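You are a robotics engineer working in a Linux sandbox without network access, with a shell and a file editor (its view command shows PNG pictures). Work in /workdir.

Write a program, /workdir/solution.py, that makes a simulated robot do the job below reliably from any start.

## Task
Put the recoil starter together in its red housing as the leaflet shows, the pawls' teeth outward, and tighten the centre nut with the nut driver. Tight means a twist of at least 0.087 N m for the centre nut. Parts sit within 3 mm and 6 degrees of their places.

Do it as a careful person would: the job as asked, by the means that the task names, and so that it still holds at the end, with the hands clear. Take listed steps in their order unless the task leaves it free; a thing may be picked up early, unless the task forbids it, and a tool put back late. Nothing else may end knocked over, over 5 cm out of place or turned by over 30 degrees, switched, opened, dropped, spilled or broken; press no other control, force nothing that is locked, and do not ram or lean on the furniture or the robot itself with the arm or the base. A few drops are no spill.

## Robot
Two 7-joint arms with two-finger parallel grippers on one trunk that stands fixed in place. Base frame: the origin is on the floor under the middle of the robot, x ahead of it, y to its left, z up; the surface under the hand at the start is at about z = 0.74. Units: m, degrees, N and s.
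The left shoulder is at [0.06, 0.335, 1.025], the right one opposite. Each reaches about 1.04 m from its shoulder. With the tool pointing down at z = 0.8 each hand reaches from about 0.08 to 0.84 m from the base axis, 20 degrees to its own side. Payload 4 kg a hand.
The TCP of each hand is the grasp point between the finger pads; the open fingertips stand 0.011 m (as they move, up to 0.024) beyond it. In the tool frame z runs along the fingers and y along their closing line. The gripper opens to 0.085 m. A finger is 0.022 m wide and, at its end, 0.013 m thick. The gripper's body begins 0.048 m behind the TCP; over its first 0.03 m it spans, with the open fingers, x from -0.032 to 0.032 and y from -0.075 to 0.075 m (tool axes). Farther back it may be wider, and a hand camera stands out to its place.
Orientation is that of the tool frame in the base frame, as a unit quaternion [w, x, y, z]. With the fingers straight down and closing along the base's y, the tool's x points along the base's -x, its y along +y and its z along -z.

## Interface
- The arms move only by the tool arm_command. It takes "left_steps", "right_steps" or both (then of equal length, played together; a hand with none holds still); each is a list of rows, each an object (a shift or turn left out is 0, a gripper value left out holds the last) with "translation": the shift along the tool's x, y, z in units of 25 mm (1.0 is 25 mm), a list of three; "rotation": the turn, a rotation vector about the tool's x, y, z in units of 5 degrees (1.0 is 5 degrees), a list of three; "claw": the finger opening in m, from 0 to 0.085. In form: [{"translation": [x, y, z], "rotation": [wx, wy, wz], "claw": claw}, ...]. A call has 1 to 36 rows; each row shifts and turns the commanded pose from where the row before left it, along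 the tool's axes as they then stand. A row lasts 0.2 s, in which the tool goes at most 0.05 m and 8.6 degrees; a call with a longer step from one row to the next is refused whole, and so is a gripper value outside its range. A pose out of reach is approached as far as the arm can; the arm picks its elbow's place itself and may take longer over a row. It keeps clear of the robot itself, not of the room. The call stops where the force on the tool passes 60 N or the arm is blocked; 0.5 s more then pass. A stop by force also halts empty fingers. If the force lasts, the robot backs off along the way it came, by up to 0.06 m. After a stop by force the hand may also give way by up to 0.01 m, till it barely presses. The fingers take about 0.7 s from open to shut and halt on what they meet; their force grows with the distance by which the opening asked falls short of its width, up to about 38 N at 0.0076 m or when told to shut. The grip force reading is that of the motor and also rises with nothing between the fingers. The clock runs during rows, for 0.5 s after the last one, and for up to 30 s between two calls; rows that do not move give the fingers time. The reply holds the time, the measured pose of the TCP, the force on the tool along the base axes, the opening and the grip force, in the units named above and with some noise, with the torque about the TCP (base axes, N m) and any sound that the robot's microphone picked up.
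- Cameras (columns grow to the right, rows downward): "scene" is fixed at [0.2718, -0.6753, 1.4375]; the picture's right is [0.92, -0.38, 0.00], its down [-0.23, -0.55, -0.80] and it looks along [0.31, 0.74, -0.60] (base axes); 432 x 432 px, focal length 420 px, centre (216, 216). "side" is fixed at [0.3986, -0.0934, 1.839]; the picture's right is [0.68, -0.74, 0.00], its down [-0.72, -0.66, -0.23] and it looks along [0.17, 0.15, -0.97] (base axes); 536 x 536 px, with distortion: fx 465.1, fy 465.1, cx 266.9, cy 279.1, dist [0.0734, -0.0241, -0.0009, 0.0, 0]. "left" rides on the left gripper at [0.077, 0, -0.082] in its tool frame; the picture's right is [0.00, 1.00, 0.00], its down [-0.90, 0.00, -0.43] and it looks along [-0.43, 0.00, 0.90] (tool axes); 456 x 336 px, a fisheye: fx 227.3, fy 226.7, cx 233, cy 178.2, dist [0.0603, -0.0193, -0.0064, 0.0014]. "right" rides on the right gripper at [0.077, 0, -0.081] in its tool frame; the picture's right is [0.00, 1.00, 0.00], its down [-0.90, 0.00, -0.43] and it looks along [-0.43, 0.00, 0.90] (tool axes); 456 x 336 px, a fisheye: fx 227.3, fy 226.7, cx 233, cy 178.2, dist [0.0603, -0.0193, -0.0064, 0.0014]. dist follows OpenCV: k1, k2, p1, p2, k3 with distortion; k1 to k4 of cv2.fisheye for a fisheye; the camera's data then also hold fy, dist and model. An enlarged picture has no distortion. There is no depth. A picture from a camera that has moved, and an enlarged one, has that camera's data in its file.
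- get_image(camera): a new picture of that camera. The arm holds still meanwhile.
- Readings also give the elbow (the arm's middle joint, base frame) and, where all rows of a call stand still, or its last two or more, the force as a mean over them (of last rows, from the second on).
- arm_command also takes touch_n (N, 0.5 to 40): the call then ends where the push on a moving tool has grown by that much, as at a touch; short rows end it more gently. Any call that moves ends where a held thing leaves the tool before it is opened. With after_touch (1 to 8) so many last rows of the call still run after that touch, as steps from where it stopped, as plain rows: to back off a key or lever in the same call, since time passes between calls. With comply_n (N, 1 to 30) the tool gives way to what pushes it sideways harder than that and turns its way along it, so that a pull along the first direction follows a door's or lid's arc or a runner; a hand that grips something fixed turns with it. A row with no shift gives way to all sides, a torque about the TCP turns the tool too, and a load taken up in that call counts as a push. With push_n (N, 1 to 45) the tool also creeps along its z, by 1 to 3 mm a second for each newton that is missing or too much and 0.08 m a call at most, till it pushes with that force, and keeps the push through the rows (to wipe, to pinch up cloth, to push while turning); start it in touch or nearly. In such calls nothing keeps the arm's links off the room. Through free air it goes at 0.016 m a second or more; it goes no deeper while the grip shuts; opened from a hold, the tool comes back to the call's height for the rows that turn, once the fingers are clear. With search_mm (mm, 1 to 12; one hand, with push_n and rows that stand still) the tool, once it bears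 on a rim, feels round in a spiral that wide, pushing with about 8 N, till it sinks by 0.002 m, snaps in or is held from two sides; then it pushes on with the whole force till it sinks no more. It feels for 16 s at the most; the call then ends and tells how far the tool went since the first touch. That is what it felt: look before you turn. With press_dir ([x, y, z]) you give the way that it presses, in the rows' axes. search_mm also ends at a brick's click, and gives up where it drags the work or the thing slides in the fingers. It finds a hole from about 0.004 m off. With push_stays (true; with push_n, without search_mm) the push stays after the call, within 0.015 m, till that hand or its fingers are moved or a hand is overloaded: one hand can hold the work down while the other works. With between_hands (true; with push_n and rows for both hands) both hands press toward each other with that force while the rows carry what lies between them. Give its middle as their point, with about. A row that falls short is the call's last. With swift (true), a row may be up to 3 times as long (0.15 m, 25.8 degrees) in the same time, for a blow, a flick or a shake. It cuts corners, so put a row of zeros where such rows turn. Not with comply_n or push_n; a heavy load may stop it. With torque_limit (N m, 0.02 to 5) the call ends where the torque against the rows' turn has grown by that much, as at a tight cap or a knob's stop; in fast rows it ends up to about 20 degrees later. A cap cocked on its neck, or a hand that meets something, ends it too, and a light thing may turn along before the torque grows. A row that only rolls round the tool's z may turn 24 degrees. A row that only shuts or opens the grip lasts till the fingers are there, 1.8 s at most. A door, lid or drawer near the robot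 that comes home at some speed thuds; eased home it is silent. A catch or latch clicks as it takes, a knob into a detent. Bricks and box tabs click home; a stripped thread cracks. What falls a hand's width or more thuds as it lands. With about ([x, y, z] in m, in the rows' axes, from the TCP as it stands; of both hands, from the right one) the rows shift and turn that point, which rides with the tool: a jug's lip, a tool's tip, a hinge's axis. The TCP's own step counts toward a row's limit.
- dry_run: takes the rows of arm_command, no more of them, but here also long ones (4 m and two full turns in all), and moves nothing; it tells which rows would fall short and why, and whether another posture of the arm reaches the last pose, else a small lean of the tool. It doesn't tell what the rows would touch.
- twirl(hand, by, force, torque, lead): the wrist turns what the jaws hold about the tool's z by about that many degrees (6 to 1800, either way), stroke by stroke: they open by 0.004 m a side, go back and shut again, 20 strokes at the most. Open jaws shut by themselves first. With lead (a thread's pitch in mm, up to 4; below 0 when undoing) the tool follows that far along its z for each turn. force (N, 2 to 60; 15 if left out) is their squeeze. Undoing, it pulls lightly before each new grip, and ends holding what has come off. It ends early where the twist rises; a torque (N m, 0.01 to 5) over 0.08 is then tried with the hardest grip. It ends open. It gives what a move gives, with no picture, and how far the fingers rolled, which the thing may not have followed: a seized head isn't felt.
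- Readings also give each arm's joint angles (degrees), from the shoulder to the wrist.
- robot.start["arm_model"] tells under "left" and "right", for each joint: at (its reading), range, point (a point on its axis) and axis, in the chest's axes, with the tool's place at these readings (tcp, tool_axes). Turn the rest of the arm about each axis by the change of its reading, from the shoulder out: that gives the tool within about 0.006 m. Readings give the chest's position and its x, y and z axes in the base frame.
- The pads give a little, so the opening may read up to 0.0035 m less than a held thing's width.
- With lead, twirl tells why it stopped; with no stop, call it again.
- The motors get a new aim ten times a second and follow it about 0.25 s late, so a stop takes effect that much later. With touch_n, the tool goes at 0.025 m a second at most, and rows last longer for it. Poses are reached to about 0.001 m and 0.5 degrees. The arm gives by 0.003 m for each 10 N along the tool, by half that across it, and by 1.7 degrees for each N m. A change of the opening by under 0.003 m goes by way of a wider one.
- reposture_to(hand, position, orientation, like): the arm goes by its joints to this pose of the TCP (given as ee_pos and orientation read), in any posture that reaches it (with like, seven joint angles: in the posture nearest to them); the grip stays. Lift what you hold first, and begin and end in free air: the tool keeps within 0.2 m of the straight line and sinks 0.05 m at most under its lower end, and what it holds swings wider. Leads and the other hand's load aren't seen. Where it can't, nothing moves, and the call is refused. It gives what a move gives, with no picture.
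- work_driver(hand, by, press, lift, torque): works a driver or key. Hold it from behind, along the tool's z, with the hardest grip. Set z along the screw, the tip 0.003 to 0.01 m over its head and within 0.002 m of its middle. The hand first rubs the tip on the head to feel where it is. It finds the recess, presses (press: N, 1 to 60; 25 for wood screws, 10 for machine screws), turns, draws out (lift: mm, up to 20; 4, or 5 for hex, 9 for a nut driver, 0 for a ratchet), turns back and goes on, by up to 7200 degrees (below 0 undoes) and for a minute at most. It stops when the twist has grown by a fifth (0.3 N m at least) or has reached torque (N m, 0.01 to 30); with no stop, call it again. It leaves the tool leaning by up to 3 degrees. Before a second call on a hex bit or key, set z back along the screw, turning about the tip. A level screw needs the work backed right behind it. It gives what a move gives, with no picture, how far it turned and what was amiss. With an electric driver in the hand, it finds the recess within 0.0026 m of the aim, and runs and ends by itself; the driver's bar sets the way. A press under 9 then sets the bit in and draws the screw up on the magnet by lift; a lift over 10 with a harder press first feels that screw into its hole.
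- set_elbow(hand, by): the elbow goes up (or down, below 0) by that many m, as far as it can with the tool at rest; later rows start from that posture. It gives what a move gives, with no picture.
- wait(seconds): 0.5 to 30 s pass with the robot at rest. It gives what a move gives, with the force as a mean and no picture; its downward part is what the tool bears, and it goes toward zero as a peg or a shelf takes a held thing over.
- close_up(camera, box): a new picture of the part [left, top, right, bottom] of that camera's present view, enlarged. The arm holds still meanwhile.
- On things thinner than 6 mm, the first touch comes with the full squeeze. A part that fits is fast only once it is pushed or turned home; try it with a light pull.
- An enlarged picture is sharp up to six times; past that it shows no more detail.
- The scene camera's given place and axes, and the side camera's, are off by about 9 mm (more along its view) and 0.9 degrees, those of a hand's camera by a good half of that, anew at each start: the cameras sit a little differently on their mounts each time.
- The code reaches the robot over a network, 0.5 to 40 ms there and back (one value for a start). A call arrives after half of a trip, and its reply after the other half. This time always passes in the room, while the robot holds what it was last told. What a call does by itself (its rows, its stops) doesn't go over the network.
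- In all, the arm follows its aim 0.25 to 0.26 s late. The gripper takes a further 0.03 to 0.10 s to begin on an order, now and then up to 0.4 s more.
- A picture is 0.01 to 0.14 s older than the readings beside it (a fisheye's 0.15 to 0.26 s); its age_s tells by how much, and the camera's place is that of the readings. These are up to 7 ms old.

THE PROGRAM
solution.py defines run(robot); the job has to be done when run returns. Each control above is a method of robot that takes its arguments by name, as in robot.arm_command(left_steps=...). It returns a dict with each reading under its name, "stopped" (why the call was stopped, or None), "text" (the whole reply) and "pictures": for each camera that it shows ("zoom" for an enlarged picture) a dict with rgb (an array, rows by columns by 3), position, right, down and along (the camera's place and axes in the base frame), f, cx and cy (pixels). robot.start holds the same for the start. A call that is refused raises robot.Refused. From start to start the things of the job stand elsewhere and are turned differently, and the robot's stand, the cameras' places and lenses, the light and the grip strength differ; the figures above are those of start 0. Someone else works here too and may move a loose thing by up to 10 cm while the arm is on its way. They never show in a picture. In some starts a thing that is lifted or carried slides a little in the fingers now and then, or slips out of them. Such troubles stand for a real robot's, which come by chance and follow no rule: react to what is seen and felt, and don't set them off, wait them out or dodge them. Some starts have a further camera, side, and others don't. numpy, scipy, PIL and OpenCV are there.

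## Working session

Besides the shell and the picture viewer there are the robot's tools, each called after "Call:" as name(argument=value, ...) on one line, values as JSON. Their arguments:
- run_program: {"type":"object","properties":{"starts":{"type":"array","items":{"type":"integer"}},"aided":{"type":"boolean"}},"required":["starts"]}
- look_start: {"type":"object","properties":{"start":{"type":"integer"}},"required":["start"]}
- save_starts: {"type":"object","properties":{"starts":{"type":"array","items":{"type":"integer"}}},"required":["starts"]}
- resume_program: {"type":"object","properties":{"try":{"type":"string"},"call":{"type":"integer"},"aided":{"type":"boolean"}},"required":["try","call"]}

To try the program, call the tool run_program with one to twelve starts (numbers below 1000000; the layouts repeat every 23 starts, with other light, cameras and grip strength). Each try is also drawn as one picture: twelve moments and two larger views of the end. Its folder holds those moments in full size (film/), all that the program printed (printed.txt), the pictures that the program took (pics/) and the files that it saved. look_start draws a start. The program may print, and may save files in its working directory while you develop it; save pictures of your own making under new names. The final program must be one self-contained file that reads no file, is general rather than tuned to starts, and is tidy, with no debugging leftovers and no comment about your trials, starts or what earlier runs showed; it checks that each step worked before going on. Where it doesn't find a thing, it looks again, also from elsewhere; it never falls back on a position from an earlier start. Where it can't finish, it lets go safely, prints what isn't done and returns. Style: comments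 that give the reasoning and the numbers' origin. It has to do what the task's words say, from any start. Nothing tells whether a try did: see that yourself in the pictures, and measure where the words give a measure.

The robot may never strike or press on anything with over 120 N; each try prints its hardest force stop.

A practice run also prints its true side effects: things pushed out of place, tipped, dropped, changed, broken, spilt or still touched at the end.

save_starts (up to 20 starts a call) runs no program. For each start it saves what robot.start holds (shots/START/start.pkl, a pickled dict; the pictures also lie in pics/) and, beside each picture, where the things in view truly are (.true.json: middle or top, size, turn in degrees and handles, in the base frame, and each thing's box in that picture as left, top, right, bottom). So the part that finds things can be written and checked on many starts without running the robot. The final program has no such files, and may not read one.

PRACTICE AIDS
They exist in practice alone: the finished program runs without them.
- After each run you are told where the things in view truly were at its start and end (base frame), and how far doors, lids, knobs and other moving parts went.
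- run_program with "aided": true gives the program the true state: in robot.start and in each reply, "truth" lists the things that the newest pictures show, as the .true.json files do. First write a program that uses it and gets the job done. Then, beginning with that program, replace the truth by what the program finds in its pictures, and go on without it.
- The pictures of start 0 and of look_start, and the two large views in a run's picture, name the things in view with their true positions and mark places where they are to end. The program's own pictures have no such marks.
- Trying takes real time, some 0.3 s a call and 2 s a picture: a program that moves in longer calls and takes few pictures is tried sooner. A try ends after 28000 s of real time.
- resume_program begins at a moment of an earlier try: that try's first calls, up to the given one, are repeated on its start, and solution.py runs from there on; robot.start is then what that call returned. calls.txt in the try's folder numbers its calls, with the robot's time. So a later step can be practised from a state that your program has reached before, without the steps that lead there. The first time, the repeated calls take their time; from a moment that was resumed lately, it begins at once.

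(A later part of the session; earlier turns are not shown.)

```bash
cd /workdir && cat src/a_head.py src/b_shapes.py src/c_view.py
```

```text
"""Assembles the recoil starter as its leaflet shows and tightens the centre nut.

1. Both hand cameras are calibrated on the housing's vent slots, which also places the housing.
2. The table is surveyed, and whatever lies in the housing is taken out.
3. In the leaflet's order each part is measured, slid clear or stood upright if need be, picked up, measured
   again in the fingers, fitted by touch and then looked at in its seat.
4. The nut is run down finger-tight. One hand then takes the nut driver by its neck, after moving it nearer if
   need be, and tightens the nut stroke by stroke while the other hand's camera watches the socket. The driver
   goes back where it lay.

A step that fails is begun afresh: the hands are emptied, and what has been moved or has slipped is sought anew.

Lengths are in metres and angles in degrees; poses are 4 x 4 matrices in the base frame. The sizes of the
parts and of the gripper were measured in calibrated close-ups.
"""
import functools
import itertools
import math

import cv2
import numpy as np
from scipy.optimize import least_squares
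from scipy.spatial import cKDTree
from scipy.spatial.transform import Rotation

MM = 0.001
X, Y, Z = np.eye(3)
DOWN = np.diag([-1.0, 1.0, -1.0])     # fingers down, closing along y, camera on the robot's side


class Trouble(Exception):
    """A step has failed in a way that a fresh look and another try may mend."""


class GiveUp(Exception):
    """The job cannot be finished."""


# ---------------------------------------------------------------------------------------------- geometry

def unit(v):
    return v / (np.linalg.norm(v, axis=-1, keepdims=True) + 1e-12)


def turn(axis, degrees):
    return Rotation.from_rotvec(unit(np.asarray(axis, float)) * math.radians(degrees)).as_matrix()


def swing(a, b):
    """The shortest rotation that takes direction a to direction b."""
    axis = np.cross(a, b)
    if np.linalg.norm(axis) < 1e-9:
        axis = np.cross(a, X if abs(a[0]) < 0.9 else Y)
    return turn(axis, angle(a, b))


def angle(a, b):
    return math.degrees(math.atan2(np.linalg.norm(np.cross(a, b)), np.dot(a, b)))


def heading(v):
    return math.degrees(math.atan2(v[1], v[0]))


def wrap(degrees, period=360.0):
    return (degrees + period / 2) % period - period / 2


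def rotvec(R):
    return Rotation.from_matrix(R).as_rotvec(degrees=True)


def frame(R=np.eye(3), p=(0, 0, 0)):
    T = np.eye(4)
    T[:3, :3], T[:3, 3] = R, p
    return T


def level(p, yaw=0.0):
    return frame(turn(Z, yaw), p)


def inv(T):
    return frame(T[:3, :3].T, -T[:3, :3].T @ T[:3, 3])


def apply(T, points):
    return np.asarray(points) @ T[:3, :3].T + T[:3, 3]


def shifted(T, by):
    return frame(T[:3, :3], T[:3, 3] + by)


def turned(T, R, about):
    return frame(R @ T[:3, :3], about + R @ (T[:3, 3] - about))


def blend(A, B, s):
    R = Rotation.from_rotvec(s * rotvec(B[:3, :3] @ A[:3, :3].T), degrees=True).as_matrix()
    return frame(R @ A[:3, :3], A[:3, 3] + s * (B[:3, 3] - A[:3, 3]))


def flat_distance(a, b):
    return math.hypot(a[0] - b[0], a[1] - b[1])


# ------------------------------------------------------------------------------------------------ shapes
# Shapes are given in millimetres, with the origin under their middle and z up as assembled.

class Lathe:
    """A body of revolution about z, from (z, radius) pairs and the radius of its bore."""

    def __init__(self, profile, bore=0.0):
        self.z, self.r = np.array(profile, float).T * MM
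        self.bore = bore * MM

    def distance(self, P):
        rho, z = np.hypot(P[..., 0], P[..., 1]), P[..., 2]
        d = np.maximum(rho - np.interp(z, self.z, self.r), np.maximum(self.z[0] - z, z - self.z[-1]))
        return np.maximum(d, self.bore - rho) if self.bore else d

    def outline(self, eye, spacing):
        """Points and directions of the two lines along which a ray from the eye grazes the side."""
        n = max(2, round((self.z[-1] - self.z[0]) / spacing))
        z = self.z[0] + (np.arange(n) + 0.5) / n * (self.z[-1] - self.z[0])
        r = np.interp(z, self.z, self.r)
        slope = (np.interp(z + 0.1 * MM, self.z, self.r) - r) / (0.1 * MM)
        cosine = (r + slope * (eye[2] - z)) / (math.hypot(eye[0], eye[1]) + 1e-9)
        z, r, slope, cosine = (np.tile(v[np.abs(cosine) < 0.95], 2) for v in (z, r, slope, cosine))
        a = math.atan2(eye[1], eye[0]) + np.arccos(cosine) * np.repeat([1, -1], len(z) // 2)
        return (np.c_[r * np.cos(a), r * np.sin(a), z],
                unit(np.c_[slope * np.cos(a), slope * np.sin(a), np.ones(len(z))]))

    def skin(self):
        heights = np.linspace(self.z[0], self.z[-1], 2 + int((self.z[-1] - self.z[0]) / (4 * MM)))
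        rings = [(np.interp(z, self.z, self.r), z) for z in heights]
        if self.bore:
            rings.append((self.bore, self.z[-1]))
        return np.vstack([sample(ring(r / MM, z / MM), 3 * MM)[0] for r, z in rings])


class Prism:
    """An upright prism on a convex polygon whose corners run anticlockwise, with a bore of some radius along z."""

    def __init__(self, polygon, bottom, top, bore=0.0):
        self.polygon, self.bottom, self.top, self.bore = np.array(polygon, float), bottom, top, bore * MM
        side = np.roll(self.polygon, -1, 0) - self.polygon
        self.normals = unit(np.c_[side[:, 1], -side[:, 0]])
        self.offsets = (self.normals * self.polygon).sum(1) * MM

    def distance(self, P):
        side = (P[..., :2] @ self.normals.T - self.offsets).max(-1)
        d = np.maximum(side, np.maximum(self.bottom * MM - P[..., 2], P[..., 2] - self.top * MM))
        return np.maximum(d, self.bore - np.hypot(P[..., 0], P[..., 1])) if self.bore else d

    def edges(self):
        return ([loop(self.polygon, self.bottom), loop(self.polygon, self.top)]
                + [[(x, y, self.bottom), (x, y, self.top)] for x, y in self.polygon])

    def corners(self):
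        return np.vstack([loop(self.polygon, self.bottom)[1:], loop(self.polygon, self.top)[1:]]) * MM

    def skin(self):
        return np.vstack([self.corners()] + [sample(edge, 3 * MM)[0] for edge in self.edges()])


def rectangle(length, width, x=0.0, y=0.0, yaw=0.0):
    corners = np.array([(-1, -1), (1, -1), (1, 1), (-1, 1)]) * (length / 2, width / 2) + (x, y)
    return corners @ turn(Z, yaw)[:2, :2].T


def regular(radius, sides):
    a = np.arange(sides) * 2 * math.pi / sides
    return radius * np.c_[np.cos(a), np.sin(a)]


def loop(polygon, z):
    return np.array([(x, y, z) for x, y in [*polygon, polygon[0]]], float)


def ring(radius, z):
    return loop(regular(radius, 72), z)


def sample(line, spacing):
    """Evenly spaced points on a polyline, and its direction at each."""
    line = np.array(line, float) * MM
    step = np.diff(line, axis=0)
    ends = np.r_[0, np.cumsum(np.linalg.norm(step, axis=1))]
    n = max(round(ends[-1] / spacing), 12 if len(line) > 12 else 1)
    s = (np.arange(n) + 0.5) / n * ends[-1]
    i = np.searchsorted(ends, s) - 1
    return line[i] + unit(step[i]) * (s - ends[i])[:, None], unit(step[i])


class Rest:
    """A way in which a part can lie.

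    down is the part's own direction that then points down, and period the yaw after which it looks the same
    (0 if it is round). A part that lies wrongly is next turned onto another side; it may be let go short of
    that by some degrees, as it topples the rest of the way."""

    def __init__(self, down, period=0, onto=None, short=0):
        self.down, self.period, self.onto, self.short = unit(np.array(down, float)), period, onto, short

    def rotations(self, step):
        return [turn(Z, yaw) @ swing(self.down, -Z) for yaw in np.arange(0, max(self.period, 1), step)]


class Pinch:
    """A direction in which the fingers can close on a part, and the part's width that way.

    patch lies midway between the two faces that the pads meet, and ledge is the height of any wider portion
    under the pads. A rough pinch will do to move a part, but not to fit it."""

    def __init__(self, axis, width, xs, ys, zs, ledge=0, rough=False):
        self.axis, self.width, self.ledge, self.rough = axis, width * MM, ledge * MM, rough
        self.patch = np.array(list(itertools.product(xs, ys, zs)), float) * MM


def diameters(width, bottom, top, angles=range(0, 180, 10), **options):
    return [Pinch(turn(Z, a) @ X, width, [0], [0], np.linspace(bottom, top, 8), **options) for a in angles]


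class Shape:
    """A rigid body: solids for hiding and collisions, and the edges that show in a picture."""

    def __init__(self, name, solids, edges, spacing, rests=(Rest(-Z),), pinches=()):
        self.name, self.solids, self.spacing, self.rests, self.pinches = name, solids, spacing * MM, rests, pinches
        self.points, self.directions = map(np.vstack, zip(*(sample(e, self.spacing) for e in edges)))
        self.skin = np.vstack([solid.skin() for solid in solids])
        self.middle = (self.skin.min(0) + self.skin.max(0)) / 2
        self.radius = np.linalg.norm(self.skin - self.middle, axis=1).max()
        self.height = self.skin[:, 2].max()

    def distance(self, P):
        """Roughly the distance of points from the body, negative inside it."""
        return np.min([solid.distance(P) for solid in self.solids], axis=0)

    def hides(self, P, eye, steps):
        """Whether the body stands between points and the eye, all in its own frame."""
        path = P[:, None] + unit(eye - P)[:, None] * steps[:, None]
        return (self.distance(path) < -0.1 * MM).any(1)

    def seen(self, T, eye, blockers=()):
        """The edge points and their directions that an eye sees with the body at T."""
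        own_eye = apply(inv(T), eye)
        parts = [(self.points, self.directions)]
        parts += [s.outline(own_eye, self.spacing) for s in self.solids if isinstance(s, Lathe)]
        P, D = map(np.vstack, zip(*parts))
        keep = ~self.hides(P, own_eye, np.geomspace(0.4 * MM, 2 * self.radius, 14))
        P, D = apply(T, P[keep]), D[keep] @ T[:3, :3].T
        for shape, pose in blockers:
            keep = ~shape.hides(apply(inv(pose), P), apply(inv(pose), eye), np.arange(2, 90, 2) * MM)
            P, D = P[keep], D[keep]
        return P, D

    def attitudes(self, step, leaning=False):
        """The rotations in which the body may lie flat, or those in which it may lean on something."""
        flat = [R for rest in self.rests for R in rest.rotations(step)]
        if not leaning:
            return flat
        tilts = [(14, 45), (28, 30), (42, 30), (56, 30)] if len(flat) < 50 else [(25, 60)]
        return [turn(turn(Z, a) @ X, tilt) @ R for tilt, apart in tilts for a in range(0, 360, apart) for R in flat]

    def centre(self, T):
        return apply(T, self.middle)

    def lowest(self, T):
        return apply(T, self.skin)[:, 2].min()

    def resting(self, R, point, floor):
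        """The pose with rotation R that has its middle over a point and stands on a floor."""
        T = frame(R, np.asarray(point) - R @ self.middle)
        return shifted(T, Z * (floor - self.lowest(T)))


def tube(name, radius, bore, height, spacing, coils=(), **options):
    circles = [(radius, 0), (radius, height), (bore, 0), (bore, height)] + [(radius, z) for z in coils]
    return Shape(name, [Lathe([(0, radius), (height, radius)], bore)], [ring(*c) for c in circles], spacing, **options)


# The sizes are those of the edges as they show; the edges are bevelled by about 0.3 mm.
# A disc that lies upside down topples right way up once it has been turned 25 degrees past standing on its edge.
EITHER_WAY_UP = [Rest(-Z), Rest(Z, onto=-Z, short=65)]
CASSETTE = tube('spring cassette', 29, 7.7, 12, 3, rests=EITHER_WAY_UP,
                pinches=[*diameters(58, 3.5, 12), *diameters(58, 0, 8.5, rough=True)])
COILS = Shape('coils', CASSETTE.solids, [ring(radius, 12) for radius in (14, 18, 22)], 3)      # on the cassette's top
BLUE_WASHER = tube('blue washer', 16.9, 7.7, 4.9, 2, pinches=diameters(33.8, 1.5, 4.9))
STEEL_WASHER = tube('steel washer', 10.7, 3.35, 1.9, 1.5, pinches=diameters(21.4, 0, 1.9))
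SPRING = tube('friction spring', 10.1, 8, 12, 1.5, coils=[6], rests=[Rest(-Z), Rest(Y, 180, onto=-Z, short=25)],
              pinches=[*diameters(20.2, 2, 10), Pinch(Z, 12, [-8, 0, 8], [-4, 0, 4], [6], rough=True)])
PLATE = Shape('guide plate', [Lathe([(0, 33.7), (2.3, 33.7)], 3.5), Lathe([(2.3, 13.7), (12, 13.7)], 3.5)],
              [ring(33.7, 0), ring(33.7, 2.3), ring(13.7, 2.3), ring(13.7, 12), ring(3.5, 12), ring(3.5, 0)], 3,
              rests=EITHER_WAY_UP, pinches=[*diameters(27.4, 5.5, 12, ledge=2.3), *diameters(67.4, 0, 2.3, rough=True)])

NUT_BODY = Prism(regular(5.6, 6), 0, 4.7)       # M6: 10 mm across the flats, corners on x
NUT = Shape('centre nut', [NUT_BODY], NUT_BODY.edges() + [ring(3.45, 0), ring(3.45, 4.7)], 0.9,
            rests=[Rest(-Z, 60), Rest(Y, 180, onto=-Z, short=30)],
            pinches=[*diameters(9.8, 0, 4.7, (30, 90, 150)), *diameters(11.2, 0, 4.7, rough=True),
                     Pinch(Z, 4.7, [-3, 3], [-3, 0, 3], [2.35], rough=True)])

POCKET_X, POCKET_DEPTH = 27, 5.5                # the pockets lie on the reel's x axis
REEL_BLOCK = Prism(rectangle(79.8, 47.6), 16, 29.8, 7.7)
REEL = Shape('rope reel', [Lathe([(0, 69.8), (16, 69.8)], 7.7), REEL_BLOCK],
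             [ring(69.8, 0), ring(69.8, 16), ring(7.7, 29.8), *REEL_BLOCK.edges(),
              *(loop(rectangle(11.6, 25.5, x), 29.8) for x in (POCKET_X, -POCKET_X))], 3, rests=[Rest(-Z, 180)],
             pinches=[Pinch(Y, 47.6, [-8, 0, 8], [0], [20, 24, 28], ledge=16)])

# The pawl is a bar along y, rounded at -y. Its tooth points along x and is flush with the bar's top.
# It stays upright only if it is set down squarely, but topples safely onto its broad back.
PAWL_BAR = Prism([(4.8, 11.9), (-4.8, 11.9), (-4.8, -9.4), (-4.1, -11.2), (-2.3, -11.9), (2.3, -11.9), (4.1, -11.2),
                  (4.8, -9.4)], 0, 14.9)
PAWL_TOOTH = Prism([(4, 11.9), (4, -2.7), (4.8, -2.7), (14.7, 11.9)], 6.8, 14.9)
PAWL = Shape('pawl', [PAWL_BAR, PAWL_TOOTH],
             [loop(PAWL_BAR.polygon, 0), loop([*PAWL_BAR.polygon[1:], *PAWL_TOOTH.polygon[2:]], 14.9),
              [(4.8, 11.9, 0), (4.8, 11.9, 6.8), (14.7, 11.9, 6.8), (4.8, -2.7, 6.8)],
              [(14.7, 11.9, 6.8), (14.7, 11.9, 14.9)], [(-4.8, 11.9, 0), (-4.8, 11.9, 14.9)]], 1.5,
             rests=[Rest(-Z, 360), Rest(-X, 360, onto=-Z, short=6), Rest(Z, 360, onto=-X, short=25),
                    Rest(Y, 360, onto=-X, short=30), Rest(-Y, 360, onto=-X, short=30),
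                    Rest((0.91, -0.41, 0), 360, onto=Y, short=28), Rest((0.57, 0, -0.82), 360, onto=-Z, short=0)],
             pinches=[Pinch(Y, 23.8, [-2, 0, 2], [0], range(1, 15)),
                      Pinch(Z, 14.9, [-4, 0, 4], range(-10, 11, 2), [7.45], rough=True),
                      Pinch(X, 9.6, [0], [-9, -7.5, -6], range(2, 15, 2), rough=True)])

# The driver's origin is the mouth of its socket; z runs to the end of the handle, which is 34 mm wide and
< truncated lines 328-393 >
...   return box_distance(P, self.boxes)

    hides = Shape.hides


def box_corners(boxes):
    return boxes[:, list(itertools.product((0, 1), (2, 3), (4, 5)))].reshape(-1, 3)


def box_distance(P, boxes):
    beyond = np.maximum(boxes[:, 0::2] - P[..., None, :], P[..., None, :] - boxes[:, 1::2])
    return (np.linalg.norm(np.maximum(beyond, 0), axis=-1) + np.minimum(beyond.max(-1), 0)).min(-1)


# ------------------------------------------------------------------------------------------------ vision

class View:
    """A picture with its lens and the camera's pose (x right, y down, z along the view)."""

    def __init__(self, picture, pose):
        self.rgb = np.asarray(picture['rgb'])[..., :3]
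        self.focal = np.array([picture['f'], picture.get('fy', picture['f'])], float)
        self.principal = np.array([picture['cx'], picture['cy']], float)
        self.fisheye = picture['dist'] if picture.get('model') == 'fisheye' else None
        self.pose, self.eye = pose, pose[:3, 3]
        self.fields = {}

    def _bend(self, theta):
        return theta * (1 + sum(k * theta ** (2 * i + 2) for i, k in enumerate(self.fisheye)))

    def project(self, P):
        v = (np.asarray(P) - self.eye) @ self.pose[:3, :3]
        if self.fisheye is None:
            return self.principal + self.focal * v[..., :2] / np.maximum(v[..., 2:], 1e-3)
        rho = np.linalg.norm(v[..., :2], axis=-1, keepdims=True) + 1e-12
        return self.principal + self.focal * v[..., :2] / rho * self._bend(np.arctan2(rho, v[..., 2:]))

    def ray(self, uv):
        v = (np.asarray(uv, float) - self.principal) / self.focal
        if self.fisheye is not None:
            rho = np.linalg.norm(v, axis=-1, keepdims=True) + 1e-12
            theta = np.linspace(0, 1.4, 200)
            v = v / rho * np.tan(np.interp(rho, self._bend(theta), theta))
        return unit(np.concatenate([v, np.ones_like(v[..., :1])], -1) @ self.pose[:3, :3].T)

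    def on_level(self, uv, z):
        ray = self.ray(uv)
        return self.eye + ray * (z - self.eye[2]) / np.minimum(ray[..., 2:], -0.05)

    def inside(self, uv, margin=2):
        return ((uv >= margin) & (uv < np.array(self.rgb.shape[1::-1]) - 1 - margin)).all(-1)

    def scale(self, point):
        """Pixels per metre at a point."""
        return self.focal[0] / max(np.dot(point - self.eye, self.pose[:3, 2]), 0.02)

    def plan(self, centre, half, pixel):
        """The picture as it falls on the level square round a point, and each pixel's place there."""
        g = np.arange(-half, half, pixel)
        P = np.dstack([*np.meshgrid(centre[0] + g, centre[1] + g), np.full((len(g), len(g)), centre[2])])
        smooth = cv2.GaussianBlur(self.rgb, (0, 0), 0.4 * pixel * self.scale(centre))
        return lookup(smooth, self.project(P)), P

    def tints(self):
        """The tones of red, green and blue, and how strongly they ripple from one pixel to the next."""
        fine = tones(self.rgb, 0.8)
        return np.dstack([fine, cv2.GaussianBlur(np.abs(fine - tones(self.rgb, 2)).mean(2), (0, 0), 2)])

    def field(self, blur):
        blur = round(max(blur, 0.8) * 4) / 4
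        if blur not in self.fields:
            self.fields[blur] = edge_field(self.rgb, blur)
        return self.fields[blur]

    def edges(self, shape, T, blockers=()):
        """A shape's visible edge points, with their pixels and their normals in the picture."""
        P, D = shape.seen(T, self.eye, blockers)
        uv = self.project(P)
        along = self.project(P + 0.1 * MM * D) - uv
        return P, uv, unit(np.c_[along[:, 1], -along[:, 0]])


LYING = [2 * MM, 2 * MM, 0.02 * MM, 0.03, 0.03, 5]        # the slack of a thing that lies on a known level
FAINT_EDGE = 0.02       # the table's brush marks and the cameras' grain stay below this step per blur radius


def lookup(image, uv):
    uv = np.asarray(uv, np.float32)
    return cv2.remap(image, uv[..., 0], uv[..., 1], cv2.INTER_LINEAR)


def tones(rgb, blur):
    """The smoothed picture on a logarithmic scale, on which an edge's step hardly depends on the light."""
    return cv2.GaussianBlur(np.log(rgb.astype(np.float32) + 25), (0, 0), blur)


def edge_field(rgb, blur):
    """Edge directions as doubled-angle vectors: about 1 long on a clear edge and 0 on a plain surface."""
    smooth = tones(rgb, 0.8 * blur)
    gx, gy = (cv2.Sobel(smooth, cv2.CV_32F, i, 1 - i, scale=blur / 8) for i in (1, 0))
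    xx, xy, yy = (cv2.GaussianBlur((a * b).mean(2), (0, 0), 0.6 * blur) for a, b in ((gx, gx), (gx, gy), (gy, gy)))
    return np.dstack([xx - yy, 2 * xy]) / (xx + yy + FAINT_EDGE ** 2)[..., None]


def doubled(normals):
    return np.c_[normals[:, 0] ** 2 - normals[:, 1] ** 2, 2 * normals[:, 0] * normals[:, 1]]


def agreement(shape, T, views, blockers=(), tolerance=0.3 * MM):
    """How well the pictures' edges follow a shape's: 0 for chance, 1 for a clear edge all along."""
    scores = []
    for view in views:
        _, uv, normals = view.edges(shape, T, blockers)
        keep = view.inside(uv)
        if keep.sum() < 8:
            scores.append(0.0)
            continue
        field = view.field(tolerance * view.scale(shape.centre(T)))
        scores.append((lookup(field, uv[None, keep])[0] * doubled(normals[keep])).sum(1).mean())
    return float(np.mean(scores))


def novelty(shape, T, view, known, tolerance):
    """Like agreement, but it does not count edges that run along known ones (their pixels and normals)."""
    _, uv, normals = view.edges(shape, T)
    scale = view.scale(shape.centre(T))
    scores = (lookup(view.field(tolerance * scale), uv[None])[0] * doubled(normals)).sum(1)
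    near = (np.abs(known[0] - uv.mean(0)) < 1.5 * shape.radius * scale).all(1)
    apart, across = (uv[:, None] - known[0][near]) / scale, known[1][near]
    explained = ((np.abs((apart * across).sum(2)) < tolerance + 0.8 * MM) & (np.abs(normals @ across.T) > 0.8)
                 & (np.linalg.norm(apart, axis=2) < tolerance + 2.5 * MM)).any(1)
    return float((scores * view.inside(uv) * np.where(explained, 0.25, 1)).mean())


# What sets the small parts off from table, wood and housing: orange, bright metal, blue, and black glinting coils.
TINTS = {PAWL: lambda r, g, b, _: 2 * np.minimum(r - g, g - b), NUT: lambda r, g, b, _: b,
         STEEL_WASHER: lambda r, g, b, _: 0.5 * b, BLUE_WASHER: lambda r, g, b, _: 0.5 * (b - r),
         SPRING: lambda r, g, b, ripple: 3 * ripple - 0.15 * r}


def standout(shape, T, view):
    """A bonus of up to 0.3 for a part that has more of its own tint than anything round it."""
    if shape not in TINTS:
        return 0.0
    centre = shape.centre(T)
    uv = view.project(centre)
    body = view.project(apply(T, shape.skin)) - uv
    around = regular((shape.radius + 2.5 * MM) * view.scale(centre), 24)
    inner, outer = (np.percentile(TINTS[shape](*lookup(view.tints, uv + spots[None])[0].T), 92)
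                    for spots in (np.vstack([0.45 * body, 0.85 * body]), around))
    return float(np.clip(inner - outer, -0.3, 0.3))


def search(shape, poses, view, reach, tolerance, blockers=()):
    """Slides the edges of each pose over the picture, level and up to reach to every side.

    Returns a map of the agreement for each pose, and the shift that each cell of the maps stands for."""
    outlines = [view.edges(shape, T, blockers) for T in poses]
    points = np.vstack([P for P, _, _ in outlines] + [poses[0][:3, 3]])
    height = np.median(points[:, 2])
    centre = view.on_level(view.project(points.mean(0)), height)
    pixel = tolerance / 1.5
    spots = [(view.on_level(uv, height) - centre)[:, :2] / pixel for _, uv, _ in outlines]
    size, n = int(np.abs(np.vstack(spots)).max(initial=0)) + 2, round(reach / pixel)
    image, places = view.plan(centre, (size + n + 0.25) * pixel, pixel)
    field = edge_field(image, 1.5) * view.inside(view.project(places), 2 + 3 * tolerance * view.scale(centre))[..., None]
    maps, field = [], cv2.split(field.astype(np.float32))
    for (_, uv, normals), spot in zip(outlines, spots):
        along = (view.on_level(uv + normals[:, ::-1] * (1, -1), height) - centre)[:, :2] / pixel - spot
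        template = np.zeros((2 * size + 1, 2 * size + 1, 2), np.float32)
        u, v = np.round(spot + size).astype(int).T
        np.add.at(template, (v, u), -doubled(unit(along)) / max(len(uv), 20))
        maps.append(sum(cv2.matchTemplate(f, t, cv2.TM_CCORR) for f, t in zip(field, cv2.split(template))))
    return np.array(maps), places[size:-size, size:-size] - centre


def fit(shape, T, views, slack, reach=1.5 * MM, blockers=(), axes=np.eye(3)):
    """Refines a pose until the shape's edges lie on the pictures' edges.

    slack tells how far the pose may be off along (metres) and about (degrees) each of the axes."""
    stiffness = 1 / np.r_[slack[:3], np.radians(slack[3:])] ** 2
    moved = np.zeros(6)
    images = [tones(view.rgb, max(0.8, 0.15 * MM * view.scale(shape.centre(T)))) for view in views]
    for width in np.geomspace(reach, 0.35 * MM, 7):
        centre = shape.centre(T)
        rows, misses, weights = [], [], []
        for view, image in zip(views, images):
            P, uv, normals = view.edges(shape, T, blockers)
            keep = view.inside(uv, 4)
            if keep.sum() < 4:
                continue
            P, uv, normals = P[keep], uv[keep], normals[keep]
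            span = max(width * view.scale(centre), 1.5)
            offsets = np.arange(-round(4 * span) - 2, round(4 * span) + 3) / 2
            across = uv[:, None] + offsets[:, None] * normals[:, None]
            sideways = 1.5 * normals[:, None, ::-1] * (1, -1)
            profile = sum(lookup(image, across + k * sideways) for k in (-1, 0, 1)) / 3
            step = np.linalg.norm(profile[:, 4:] - profile[:, :-4], axis=2)
            offsets = offsets[2:-2]
            # Of the steps along each normal, the clear and near one is taken.
            crest = (step >= np.roll(step, 1, 1)) & (step >= np.roll(step, -1, 1))
            merit = crest * step / (step + 0.15) * np.exp(-0.5 * (offsets / span) ** 2)
            pick = merit[:, 1:-1].argmax(1) + 1
            left, top, right = (step[np.arange(len(P)), pick + k] for k in (-1, 0, 1))
            found = offsets[pick] + np.clip(0.25 * (right - left) / np.maximum(2 * top - left - right, 1e-6), -.25, .25)
            slope = np.stack([((view.project(P + MM * a) - uv) * normals).sum(1) / MM for a in np.eye(3)], 1)
            size = np.linalg.norm(slope, axis=1)
            rows.append(np.c_[slope @ axes, np.cross(P - centre, slope) @ axes] / size[:, None])
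            misses.append(found / size)
            weights.append(merit.any(1) * top / (top + 0.08))
        if not rows:
            break
        J, miss, weight = np.vstack(rows), np.concatenate(misses), np.concatenate(weights)
        change = np.zeros(6)
        for _ in range(4):      # an edge is taken to be good to 0.5 mm, as neighbouring points err together
            w = weight / (1 + ((miss - J @ change) / (0.6 * width)) ** 2) / (0.5 * MM) ** 2
            change = np.linalg.solve((J.T * w) @ J + np.diag(stiffness), (J.T * w) @ miss - stiffness * moved)
        moved += change
        T = shifted(turned(T, Rotation.from_rotvec(axes @ change[3:]).as_matrix(), centre), axes @ change[:3])
    return T


def best_fit(shape, starts, views, enough, slack, reach=1.5 * MM, blockers=(), axes=np.eye(3)):
    """Fits from one start after another, the likeliest first, till one agrees enough. Returns (agreement, pose)."""
    best = (-1.0, None)
    for start in starts:
        pose = fit(shape, start, views, slack, reach, blockers, axes)
        score = agreement(shape, pose, views, blockers)
        if score > best[0] + 0.01:
            best = score, pose
        if score > enough:
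            break
    return best


def refine(shape, T, views, reach, twist, blockers=()):
    """Refines the pose of a thing whose height is known, and which may be off by reach and by twist degrees."""
    step = math.degrees(1.5 * MM / shape.radius)
    poses = [turned(T, turn(Z, k * step), shape.centre(T)) for k in range(-int(twist / step), int(twist / step) + 1)]
    searches = [search(shape, poses, view, reach, 0.9 * MM, blockers) for view in views]
    shifts = searches[0][1]
    total = sum(maps for maps, _ in searches) - 0.05 * np.linalg.norm(shifts, axis=2) / reach
    k, i, j = np.unravel_index(total.argmax(), total.shape)
    return fit(shape, shifted(poses[k], shifts[i, j]), views, LYING, blockers=blockers)


def locate(shape, poses, views, reach, tolerance, tilt, blockers=()):
    """Finds which of some poses a thing has, and where, in pictures from two sides. Returns (agreement, pose) pairs.

    The poses may be off by reach to every side and tilted by some degrees; their height does not matter."""
    centres = np.array([shape.centre(T) for T in poses])
    scores, spots = 0, []
    for view in views:
        maps, shifts = search(shape, poses, view, reach, tolerance, blockers)
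        maps = (maps - 0.05 * np.linalg.norm(shifts, axis=2) / reach).reshape(len(poses), -1)      # of twins, the nearer
        scores = scores + maps.max(1)
        spots.append(view.project(centres + shifts.reshape(-1, 3)[maps.argmax(1)]))
    results = [(0.0, poses[0])]
    for i in np.argsort(-scores)[:5]:
        T = shifted(poses[i], triangulate(views, [uv[i] for uv in spots]) - centres[i])
        if abs(T[2, 3] - poses[i][2, 3]) < 70 * MM:
            T = fit(shape, T, views, [3 * MM] * 3 + [tilt, tilt, 10], 2.1 * tolerance, blockers)
            # A few edges would agree by chance, so most of the thing has to be in sight.
            shown, whole = (sum(len(shape.seen(T, view.eye, b)[0]) for view in views) for b in (blockers, ()))
            results.append((agreement(shape, T, views, blockers) * min(1.0, shown / (0.7 * whole)), T))
    return results


def triangulate(views, pixels):
    A, b = np.zeros((3, 3)), np.zeros(3)
    for view, uv in zip(views, pixels):
        ray = view.ray(uv)
        across = np.eye(3) - np.outer(ray, ray)
        A, b = A + across, b + across @ view.eye
    return np.linalg.lstsq(A, b, rcond=None)[0]


def channels(rgb):
    return cv2.split(cv2.GaussianBlur(rgb.astype(np.float32), (0, 0), 0.8))


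def is_red(rgb):
    r, g, b = channels(rgb)
    return (r - g > 0.28 * r + 4) & (b > g - 0.07 * r)


def is_warm(rgb):
    """Orange, also where glare has paled it to the colour of wood."""
    r, g, b = channels(rgb)
    return (r - b > 0.27 * r) & (r - g > 0.1 * r) & (g > b)


def blobs(mask):
    """The connected patches of a mask, largest first."""
    count, labels, stats, _ = cv2.connectedComponentsWithStats(mask.astype(np.uint8), connectivity=4)
    order = sorted(range(1, count), key=lambda i: -stats[i, cv2.CC_STAT_AREA])
    return [labels == i for i in order[:40] if stats[i, cv2.CC_STAT_AREA] > 8]


def pixels(mask):
    return np.argwhere(mask)[:, ::-1].astype(float)
```

```bash
cd /workdir && sed -n 218,299p src/b_shapes.py && cat src/e_bench.py
```

```text
                      Pinch(X, 9.6, [0], [-9, -7.5, -6], range(2, 15, 2), rough=True)])

# The driver's origin is the mouth of its socket; z runs to the end of the handle, which is 34 mm wide and
# 30 mm high as it lies. It rests on the socket and the handle, so its axis rises by 2.5 degrees.
SOCKET_PROFILE = [(0, 7.3), (22.5, 7.3), (28.5, 3.1)]
SOCKET = Shape('socket', [Lathe(SOCKET_PROFILE)], [ring(r, z) for z, r in SOCKET_PROFILE], 0.9)
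DRIVER = Shape('nut driver', [Lathe([*SOCKET_PROFILE, (125.5, 3.1)]),
                              Lathe([(125.5, 8), (127.5, 11.5), (132.5, 13.2), (146.5, 12.3), (160.5, 15), (175.5, 16.5),
                                     (215.5, 16.8), (222.5, 16), (227.5, 13), (230.5, 7)])],
               [ring(7.3, 0), ring(8, 125.5), ring(9, 230)], 2.5, rests=[Rest((1, 0, -0.04), 360)])


def lying_driver(point, yaw, floor, pitch=0):
    return DRIVER.resting(turn(Z, yaw) @ turn(Y, pitch) @ swing(DRIVER.rests[0].down, -Z), point, floor)


# Heights on the housing count from the table top, and one ear points along -x.
FLOOR, POST_TOP, STUD_TOP = 16, 72, 96
SLOT_RADIUS, SLOT_HEIGHT = 56 * MM, 16 * MM   # 18 dark slots, the first at 10 degrees
BOARD = Prism(rectangle(199, 229), 0, 12)
EARS = [Prism(rectangle(17, 18, 90, 0, a), 12, 42) for a in (60, 180, 300)]
HOUSING = Shape('housing', [BOARD, *EARS, Lathe([(12, 82), (FLOOR, 82)]), Lathe([(FLOOR, 82), (42, 82)], 79.5),
                            Lathe([(FLOOR, 7), (70, 7), (POST_TOP, 5.4)]), Lathe([(POST_TOP, 3), (STUD_TOP, 3)])],
                [*(edge for solid in (BOARD, *EARS) for edge in solid.edges()),
                 *(loop(rectangle(27.5, 5, 56, 0, a), FLOOR) for a in range(10, 360, 20)),
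                 *(ring(*circle) for circle in ((82, 12), (82, 42), (79.5, 42), (79.5, FLOOR), (7, FLOOR), (7, 70)))], 4)
SCREWS = np.vstack([loop(rectangle(177, 206), 12)[1:], loop(regular(93, 6)[1::2], 42)[1:]]) * MM

# The holder is a board with two ribs along y, on which the washers lie, and a peg.
HOLDER_BOARD = Prism(rectangle(200, 180), 0, 16)
HOLDER_RIBS = [Prism(rectangle(8, 36, -60, 50), 16, 24), Prism(rectangle(8, 36, 0, 50), 16, 24),
               Prism(regular(6, 8) + (60, 50), 16, 24)]
HOLDER = Shape('holder', [HOLDER_BOARD, *HOLDER_RIBS],
               HOLDER_BOARD.edges() + [loop(rib.polygon, z) for rib in HOLDER_RIBS for z in (16, 24)], 4,
               rests=[Rest(-Z, 360)])

# The leaflet is an A3 sheet that rises along x from its lower edge, which is the y axis.
LEAFLET_SLOPE = 60
LEAFLET_SHEET = Prism(rectangle(297, 420, 148.5), -150, 0)
LEAFLET = Shape('leaflet', [LEAFLET_SHEET], [[(60, -210, 0), (0, -210, 0), (0, 210, 0), (60, 210, 0)]], 5)


def tip_length(opening):
    """How far the fingertips stand beyond the TCP; they swing on an arc as they open."""
    return float(np.interp(opening, [0, 0.022, 0.034, 0.045, 0.058, 0.07, 0.085],
                           [0.0241, 0.024, 0.023, 0.0217, 0.0191, 0.0161, 0.0108]))


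def gripper_boxes(width, play=0.0):
    """The gripper as boxes in the tool frame (rows of x0, x1, y0, y1, z0, z1), the eight of the fingers first.

    They take in the room that each finger needs to open by play."""
    y, out, tip = width / 2 / MM, (width / 2 + play) / MM, tip_length(width) / MM
    finger = [(-11, 11, y, out + 7.5, tip - 5, tip), (-11, 11, y, out + 13.5, tip - 42, tip - 5),
              (-19, 19, y, out + 33, tip - 62, tip - 42), (-20, 20, y, 76, -95, tip - 58)]
    mirrored = [(x0, x1, -y1, -y0, z0, z1) for x0, x1, y0, y1, z0, z1 in finger]
    body = [(-32, 32, -45, 45, -100, -46.5), (-46, 46, -46, 46, -330, -100), (-63, -38, -18, 18, -122, -83),
            (40, 100, -17, 17, -125, -81), (40, 82, -52, 52, -172, -140)]
    return np.array(finger + mirrored + body) * MM


class Fingers:
    """The two fingers at some opening, as something that hides edges from the hand's camera."""

    def __init__(self, opening):
        self.boxes = gripper_boxes(opening)[[0, 1, 2, 4, 5, 6]] + np.tile([-0.7 * MM, 0.7 * MM], 3)

    def distance(self, P):
        return box_distance(P, self.boxes)

    hides = Shape.hides


def box_corners(boxes):
    return boxes[:, list(itertools.product((0, 1), (2, 3), (4, 5)))].reshape(-1, 3)


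def box_distance(P, boxes):
    beyond = np.maximum(boxes[:, 0::2] - P[..., None, :], P[..., None, :] - boxes[:, 1::2])
    return (np.linalg.norm(np.maximum(beyond, 0), axis=-1) + np.minimum(beyond.max(-1), 0)).min(-1)


# ------------------------------------------------------------------------------------------------- bench

CLEAR = 0.55    # the agreement at which a part is believed even in an odd place or attitude
LEANING = 8     # degrees by which a part must be tilted to count as leaning on something
TOO_LOW = 10 * MM       # how much too low a part may seem where its shadow is taken for its lower edge
TABLE_FRONT, TABLE_SIDE = 0.16, 0.6     # how far the table's edges are from the post of the screwed-down housing


class Thing:
    def __init__(self, shape, pose):
        self.shape, self.pose = shape, pose
        self.measured = False       # seen from close by, and not disturbed since
        self.seated = False

    @property
    def centre(self):
        return self.shape.centre(self.pose)

    @property
    def bottom(self):
        return self.shape.lowest(self.pose)

    @property
    def rest(self):
        return min(self.shape.rests, key=lambda rest: angle(self.pose[:3, :3] @ rest.down, -Z))

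    @property
    def tilt(self):
        return angle(self.pose[:3, :3] @ self.rest.down, -Z)

    def skin(self):
        return apply(self.pose, self.shape.skin)

    def distance(self, P):
        return self.shape.distance(apply(inv(self.pose), P))


class Bench:
    """What is known of the table and the things on it."""

    def __init__(self, housing_pose):
        self.housing = Thing(HOUSING, housing_pose)
        self.table = housing_pose[2, 3]
        self.things = [self.housing]
        self.mishaps = []       # the tool's poses in grips that went wrong

    def on_post(self, height):
        return apply(self.housing.pose, Z * height * MM)

    def near(self, point, radius, ignore=None):
        return [thing for thing in self.things
                if thing is not ignore and flat_distance(thing.centre, point) < radius + thing.shape.radius]

    def support(self, point, ignore=None):
        """The height of the topmost thing under a point, and that thing (None for the table)."""
        plumb = np.array([*point[:2], self.table]) + np.outer(np.arange(0.1, 0, -0.25 * MM), Z)
        tops = [(plumb[thing.distance(plumb) < 1e-6, 2].max(initial=0), thing) for thing in self.near(point, 0, ignore)]
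        return max([(self.table, None), *tops], key=lambda top: top[0])

    def room(self, thing):
        """How far a thing is from touching a neighbour, as far as it comes near one; below 0 where they cut."""
        skin = thing.skin()
        return min((min(other.distance(skin).min(), thing.distance(other.skin()).min())
                    for other in self.near(thing.centre, thing.shape.radius, thing)), default=1.0)

    def is_clear(self, tool, boxes, gap, ignore=None):
        """Whether the gripper's boxes stay above everything, with a gap to every side."""
        corners = apply(tool, box_corners(boxes))
        lows = corners[:, 2].reshape(-1, 8).min(1)
        shifts = gap * np.array([X, -X, Y, -Y])[:, None]
        for thing in self.near(tool[:3, 3], 0.2, ignore):
            skin = thing.skin()
            exposed = boxes[lows < skin[:, 2].max()]
            if len(exposed):
                skin = skin[(skin[:, 2] > lows.min()) & (np.abs(apply(inv(tool), skin)[:, :2]) < 0.12).all(1)]
                skin = skin[box_distance(apply(inv(tool), skin), exposed) < gap]
                if (thing.distance(corners + shifts).min() < 0
                        or (box_distance(apply(inv(tool), skin + shifts), exposed) < 0).any()):
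                    return False
        return lows.min() > self.table

    def has_failed(self, tool):
        """Whether much the same grip has gone wrong twice."""
        changes = [inv(tool) @ other for other in self.mishaps]
        return sum(np.linalg.norm(T[:3, 3]) < 0.015 and min(abs(T[1, 1]), T[2, 2]) > 0.97 for T in changes) > 1

    def free_spots(self, thing):
        """Flat places on the table or the holder with room for a thing and for fingers all round it."""
        post = self.on_post(0)
        xs = np.arange(0.04 + thing.shape.radius - TABLE_FRONT, 0.2, 0.01)
        grid = post + np.array(list(itertools.product(xs, np.arange(0.15 - TABLE_SIDE, TABLE_SIDE - 0.15, 0.01), [0])))
        edges = np.vstack([other.skin() for other in self.things if other is not thing])
        room = cKDTree(edges[:, :2]).query(grid[:, :2])[0]
        for spot in grid[room > thing.shape.radius + 25 * MM]:
            floor, support = self.support(spot, thing)
            if support is None or support.shape is HOLDER:
                yield np.array([*spot[:2], floor])

    def blockers(self, point, ignore=None):
        """What may hide the edges of a part that lies at a point."""
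        return [(thing.shape, thing.pose) for thing in self.near(point, 0.04, ignore)
                if thing.shape not in (HOLDER, LEAFLET)]

    def identify(self, shape, views, guess, reach, lost):
        """Looks for a part near a guess in a pair of close views. Returns (agreement, thing)."""
        blockers, floor = self.blockers(guess), self.support(guess)[0]

        def likeliest(leaning):
            tolerance = max(0.7 * MM, 0.05 * shape.radius * leaning)
            step = min(12, math.degrees(3.4 * tolerance / shape.radius))
            poses = [shape.resting(R, guess, floor) for R in shape.attitudes(step, leaning)]
            results = locate(shape, poses, views, reach, tolerance, 10 if leaning else 3, blockers)
            return max(results, key=lambda result: result[0] * (shape.lowest(result[1]) > self.table - TOO_LOW))

        score, T = likeliest(False)
        if 0.2 < score < 0.7 or self.room(Thing(shape, T)) < -2 * MM:      # it may lean on something
            other_score, other = likeliest(True)
            log('  leaning?', round(score, 2), round(other_score, 2), round(Thing(shape, other).tilt), shape.centre(other))
            propped = self.room(Thing(shape, other)) < 3 * MM
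            if other_score > max(score + (0.04 if propped else 0.15), CLEAR):
                score, T = other_score, other
        if shape is CASSETTE:       # its outline is the same either way up
            up, down = sorted((T, turned(T, turn(T[:3, 0], 180), shape.centre(T))), key=lambda T: -T[2, 2])
            log('  coils', agreement(COILS, up, views, blockers))
            T = up if agreement(COILS, up, views, blockers) > 0.35 else down
        thing = self.settle(Thing(shape, T), views, blockers)
        # It neither sinks into the table or a neighbour, nor floats.
        sound = -4 * MM < min(thing.bottom - self.table, self.room(thing)) < 6 * MM
        return score * (sound and self.is_plausible(thing, lost and score > CLEAR)), thing

    def settle(self, thing, views, blockers):
        """Two views give the height only to a millimetre or two, so a flat part takes it from what bears it."""
        shape, floor = thing.shape, self.support(thing.centre)[0]
        if thing.tilt < LEANING and -TOO_LOW < thing.bottom - floor < 5 * MM:
            sight = np.mean([view.eye for view in views], axis=0) - thing.centre
            point = thing.centre + sight / sight[2] * (floor - thing.bottom)
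            R = swing(thing.pose[:3, :3] @ thing.rest.down, -Z) @ thing.pose[:3, :3]
            flat = Thing(shape, fit(shape, shape.resting(R, point, floor), views, LYING, blockers=blockers))
            if (agreement(shape, flat.pose, views, blockers) > 0.8 * agreement(shape, thing.pose, views, blockers)
                    and self.room(flat) > -2 * MM):
                return flat
        return thing

    def land(self, shape, T, eye):
        """Slides a sighted pose along the line of sight till its middle is over something that can bear it."""
        centre = shape.centre(T)
        for height in self.table + np.arange(66, -1, -2) * MM:
            point = centre + (eye - centre) / (eye[2] - centre[2]) * (height - shape.lowest(T))
            floor = self.support(point)[0]
            if floor > height - 1.5 * MM:
                return Thing(shape, shape.resting(T[:3, :3], point, min(floor, height + 2 * MM)))

    def is_plausible(self, thing, lost):
        """Rules out the leaflet's drawings, the housing's screws, and the hubs and holes of other parts.

        A lost part may have fallen anywhere, so it may also hang on the post or lie on something small."""
        shape, support = thing.shape, self.support(thing.centre)[1]
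        if thing.centre[0] < self.on_post(0)[0] - TABLE_FRONT - 0.01:
            return False
        if shape is not PAWL and any(flat_distance(thing.centre, screw) < 3.5 * MM
                                     for screw in apply(self.housing.pose, SCREWS)):
            return False
        base = support.shape if support else HOLDER
        if base is LEAFLET or not lost and (base is DRIVER or base.radius < shape.radius):
            return False
        return all(flat_distance(thing.centre, other.centre) > max(6 * MM, shape.radius / 2)
                   for other in self.things if other.shape is shape or not (lost or other.shape is HOLDER))

    def sightings(self, shape, views, count, lost):
        """So many things of this shape that the views may show, the likeliest first."""
        found = []
        for _, T, view in sorted(self.spots(shape, views, lost), key=lambda spot: -spot[0])[:400]:
            thing = self.land(shape, T, view.eye)
            if (all(flat_distance(thing.centre, other.centre) > shape.radius for other in found)
                    and self.is_plausible(thing, lost) and (lost or self.room(thing) > -4 * MM)):
                found.append(thing)
                if len(found) == count:
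                    break
        return found

    def spots(self, shape, views, leaning):
        tolerance = float(np.clip(0.06 * shape.radius, 0.8 * MM, 4 * MM))
        step = min(15, math.degrees(3 * tolerance / shape.radius))
        rotations = shape.attitudes(step)
        if leaning and shape.height < 0.6 * shape.radius:        # the flat discs look quite different then
            rotations += shape.attitudes(2 * step, leaning)
        around = np.round(regular(1.5 * min(shape.radius, 0.04) / tolerance, 32)).astype(int)
        for view in views:
            if shape is PAWL and is_warm(view.rgb).sum() < 50:
                continue
            known = [view.edges(thing.shape, thing.pose)[1:] for thing in self.things]
            known = [np.vstack(part) for part in zip(*known)]
            poses = [shape.resting(R, view.target, self.table + 6 * MM) for R in rotations]
            maps, shifts = search(shape, poses, view, view.radius, tolerance)
            best = maps.max(0)
            peaks = np.argwhere((best >= cv2.dilate(best, np.ones((9, 9), np.uint8))) & (best > 0.3))
            for peak in sorted(peaks, key=lambda peak: -best[tuple(peak)])[:8 if shape.radius > 0.025 else 140]:
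                k = maps[:, peak[0], peak[1]].argmax()
                T = shifted(poses[k], shifts[tuple(peak)])
                # Long straight edges fit a shape just as well a little farther on; a real part does not.
                beside = maps[k][tuple(np.clip(peak + around, 0, len(best) - 1).T)].max()
                if shape is not PAWL or is_warm(lookup(view.rgb, view.project(PAWL.centre(T))[None, None]))[0, 0]:
                    merit = novelty(shape, T, view, known, tolerance) + standout(shape, T, view)
                    yield merit - 0.4 * max(beside, 0), T, view

    def confirm(self, thing, tiles):
        """Enters a large thing if the tiles round it bear it out. The nearly square holder is tried all four ways."""
        shape, tiles = thing.shape, [view for view in tiles if flat_distance(view.target, thing.centre) < 0.22]
        starts = [turned(thing.pose, turn(Z, yaw), thing.centre) for yaw in range(0, 360, 90 if shape is HOLDER else 360)]
        poses = [refine(shape, start, tiles, 20 * MM, 5) for start in starts if tiles]
        scores = [agreement(shape, pose, tiles) * len(tiles) for pose in poses]
        log('confirm', shape.name, np.round(scores, 2))
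        if max(scores, default=0) < 0.7:
            return None
        thing.pose = poses[int(np.argmax(scores))]
        self.things.append(thing)
        return thing

    def add_leaflet(self, views):
        """Finds the leaflet, which stands behind the housing and faces the robot, by its lower edge."""
        if any(thing.shape is LEAFLET for thing in self.things):
            return
        foot = self.on_post(0) + 0.3 * X
        poses = [frame(turn(Z, yaw) @ turn(Y, -LEAFLET_SLOPE), foot) for yaw in range(-30, 31, 2)]
        searches = [search(LEAFLET, poses, view, 0.2, 4 * MM) for view in views]
        total = sum(maps for maps, _ in searches)
        k, i, j = np.unravel_index(total.argmax(), total.shape)
        if total[k, i, j] > 1:      # it shows in three or four views, with about 0.7 in each
            self.things.append(Thing(LEAFLET, shifted(poses[k], searches[0][1][i, j])))
```

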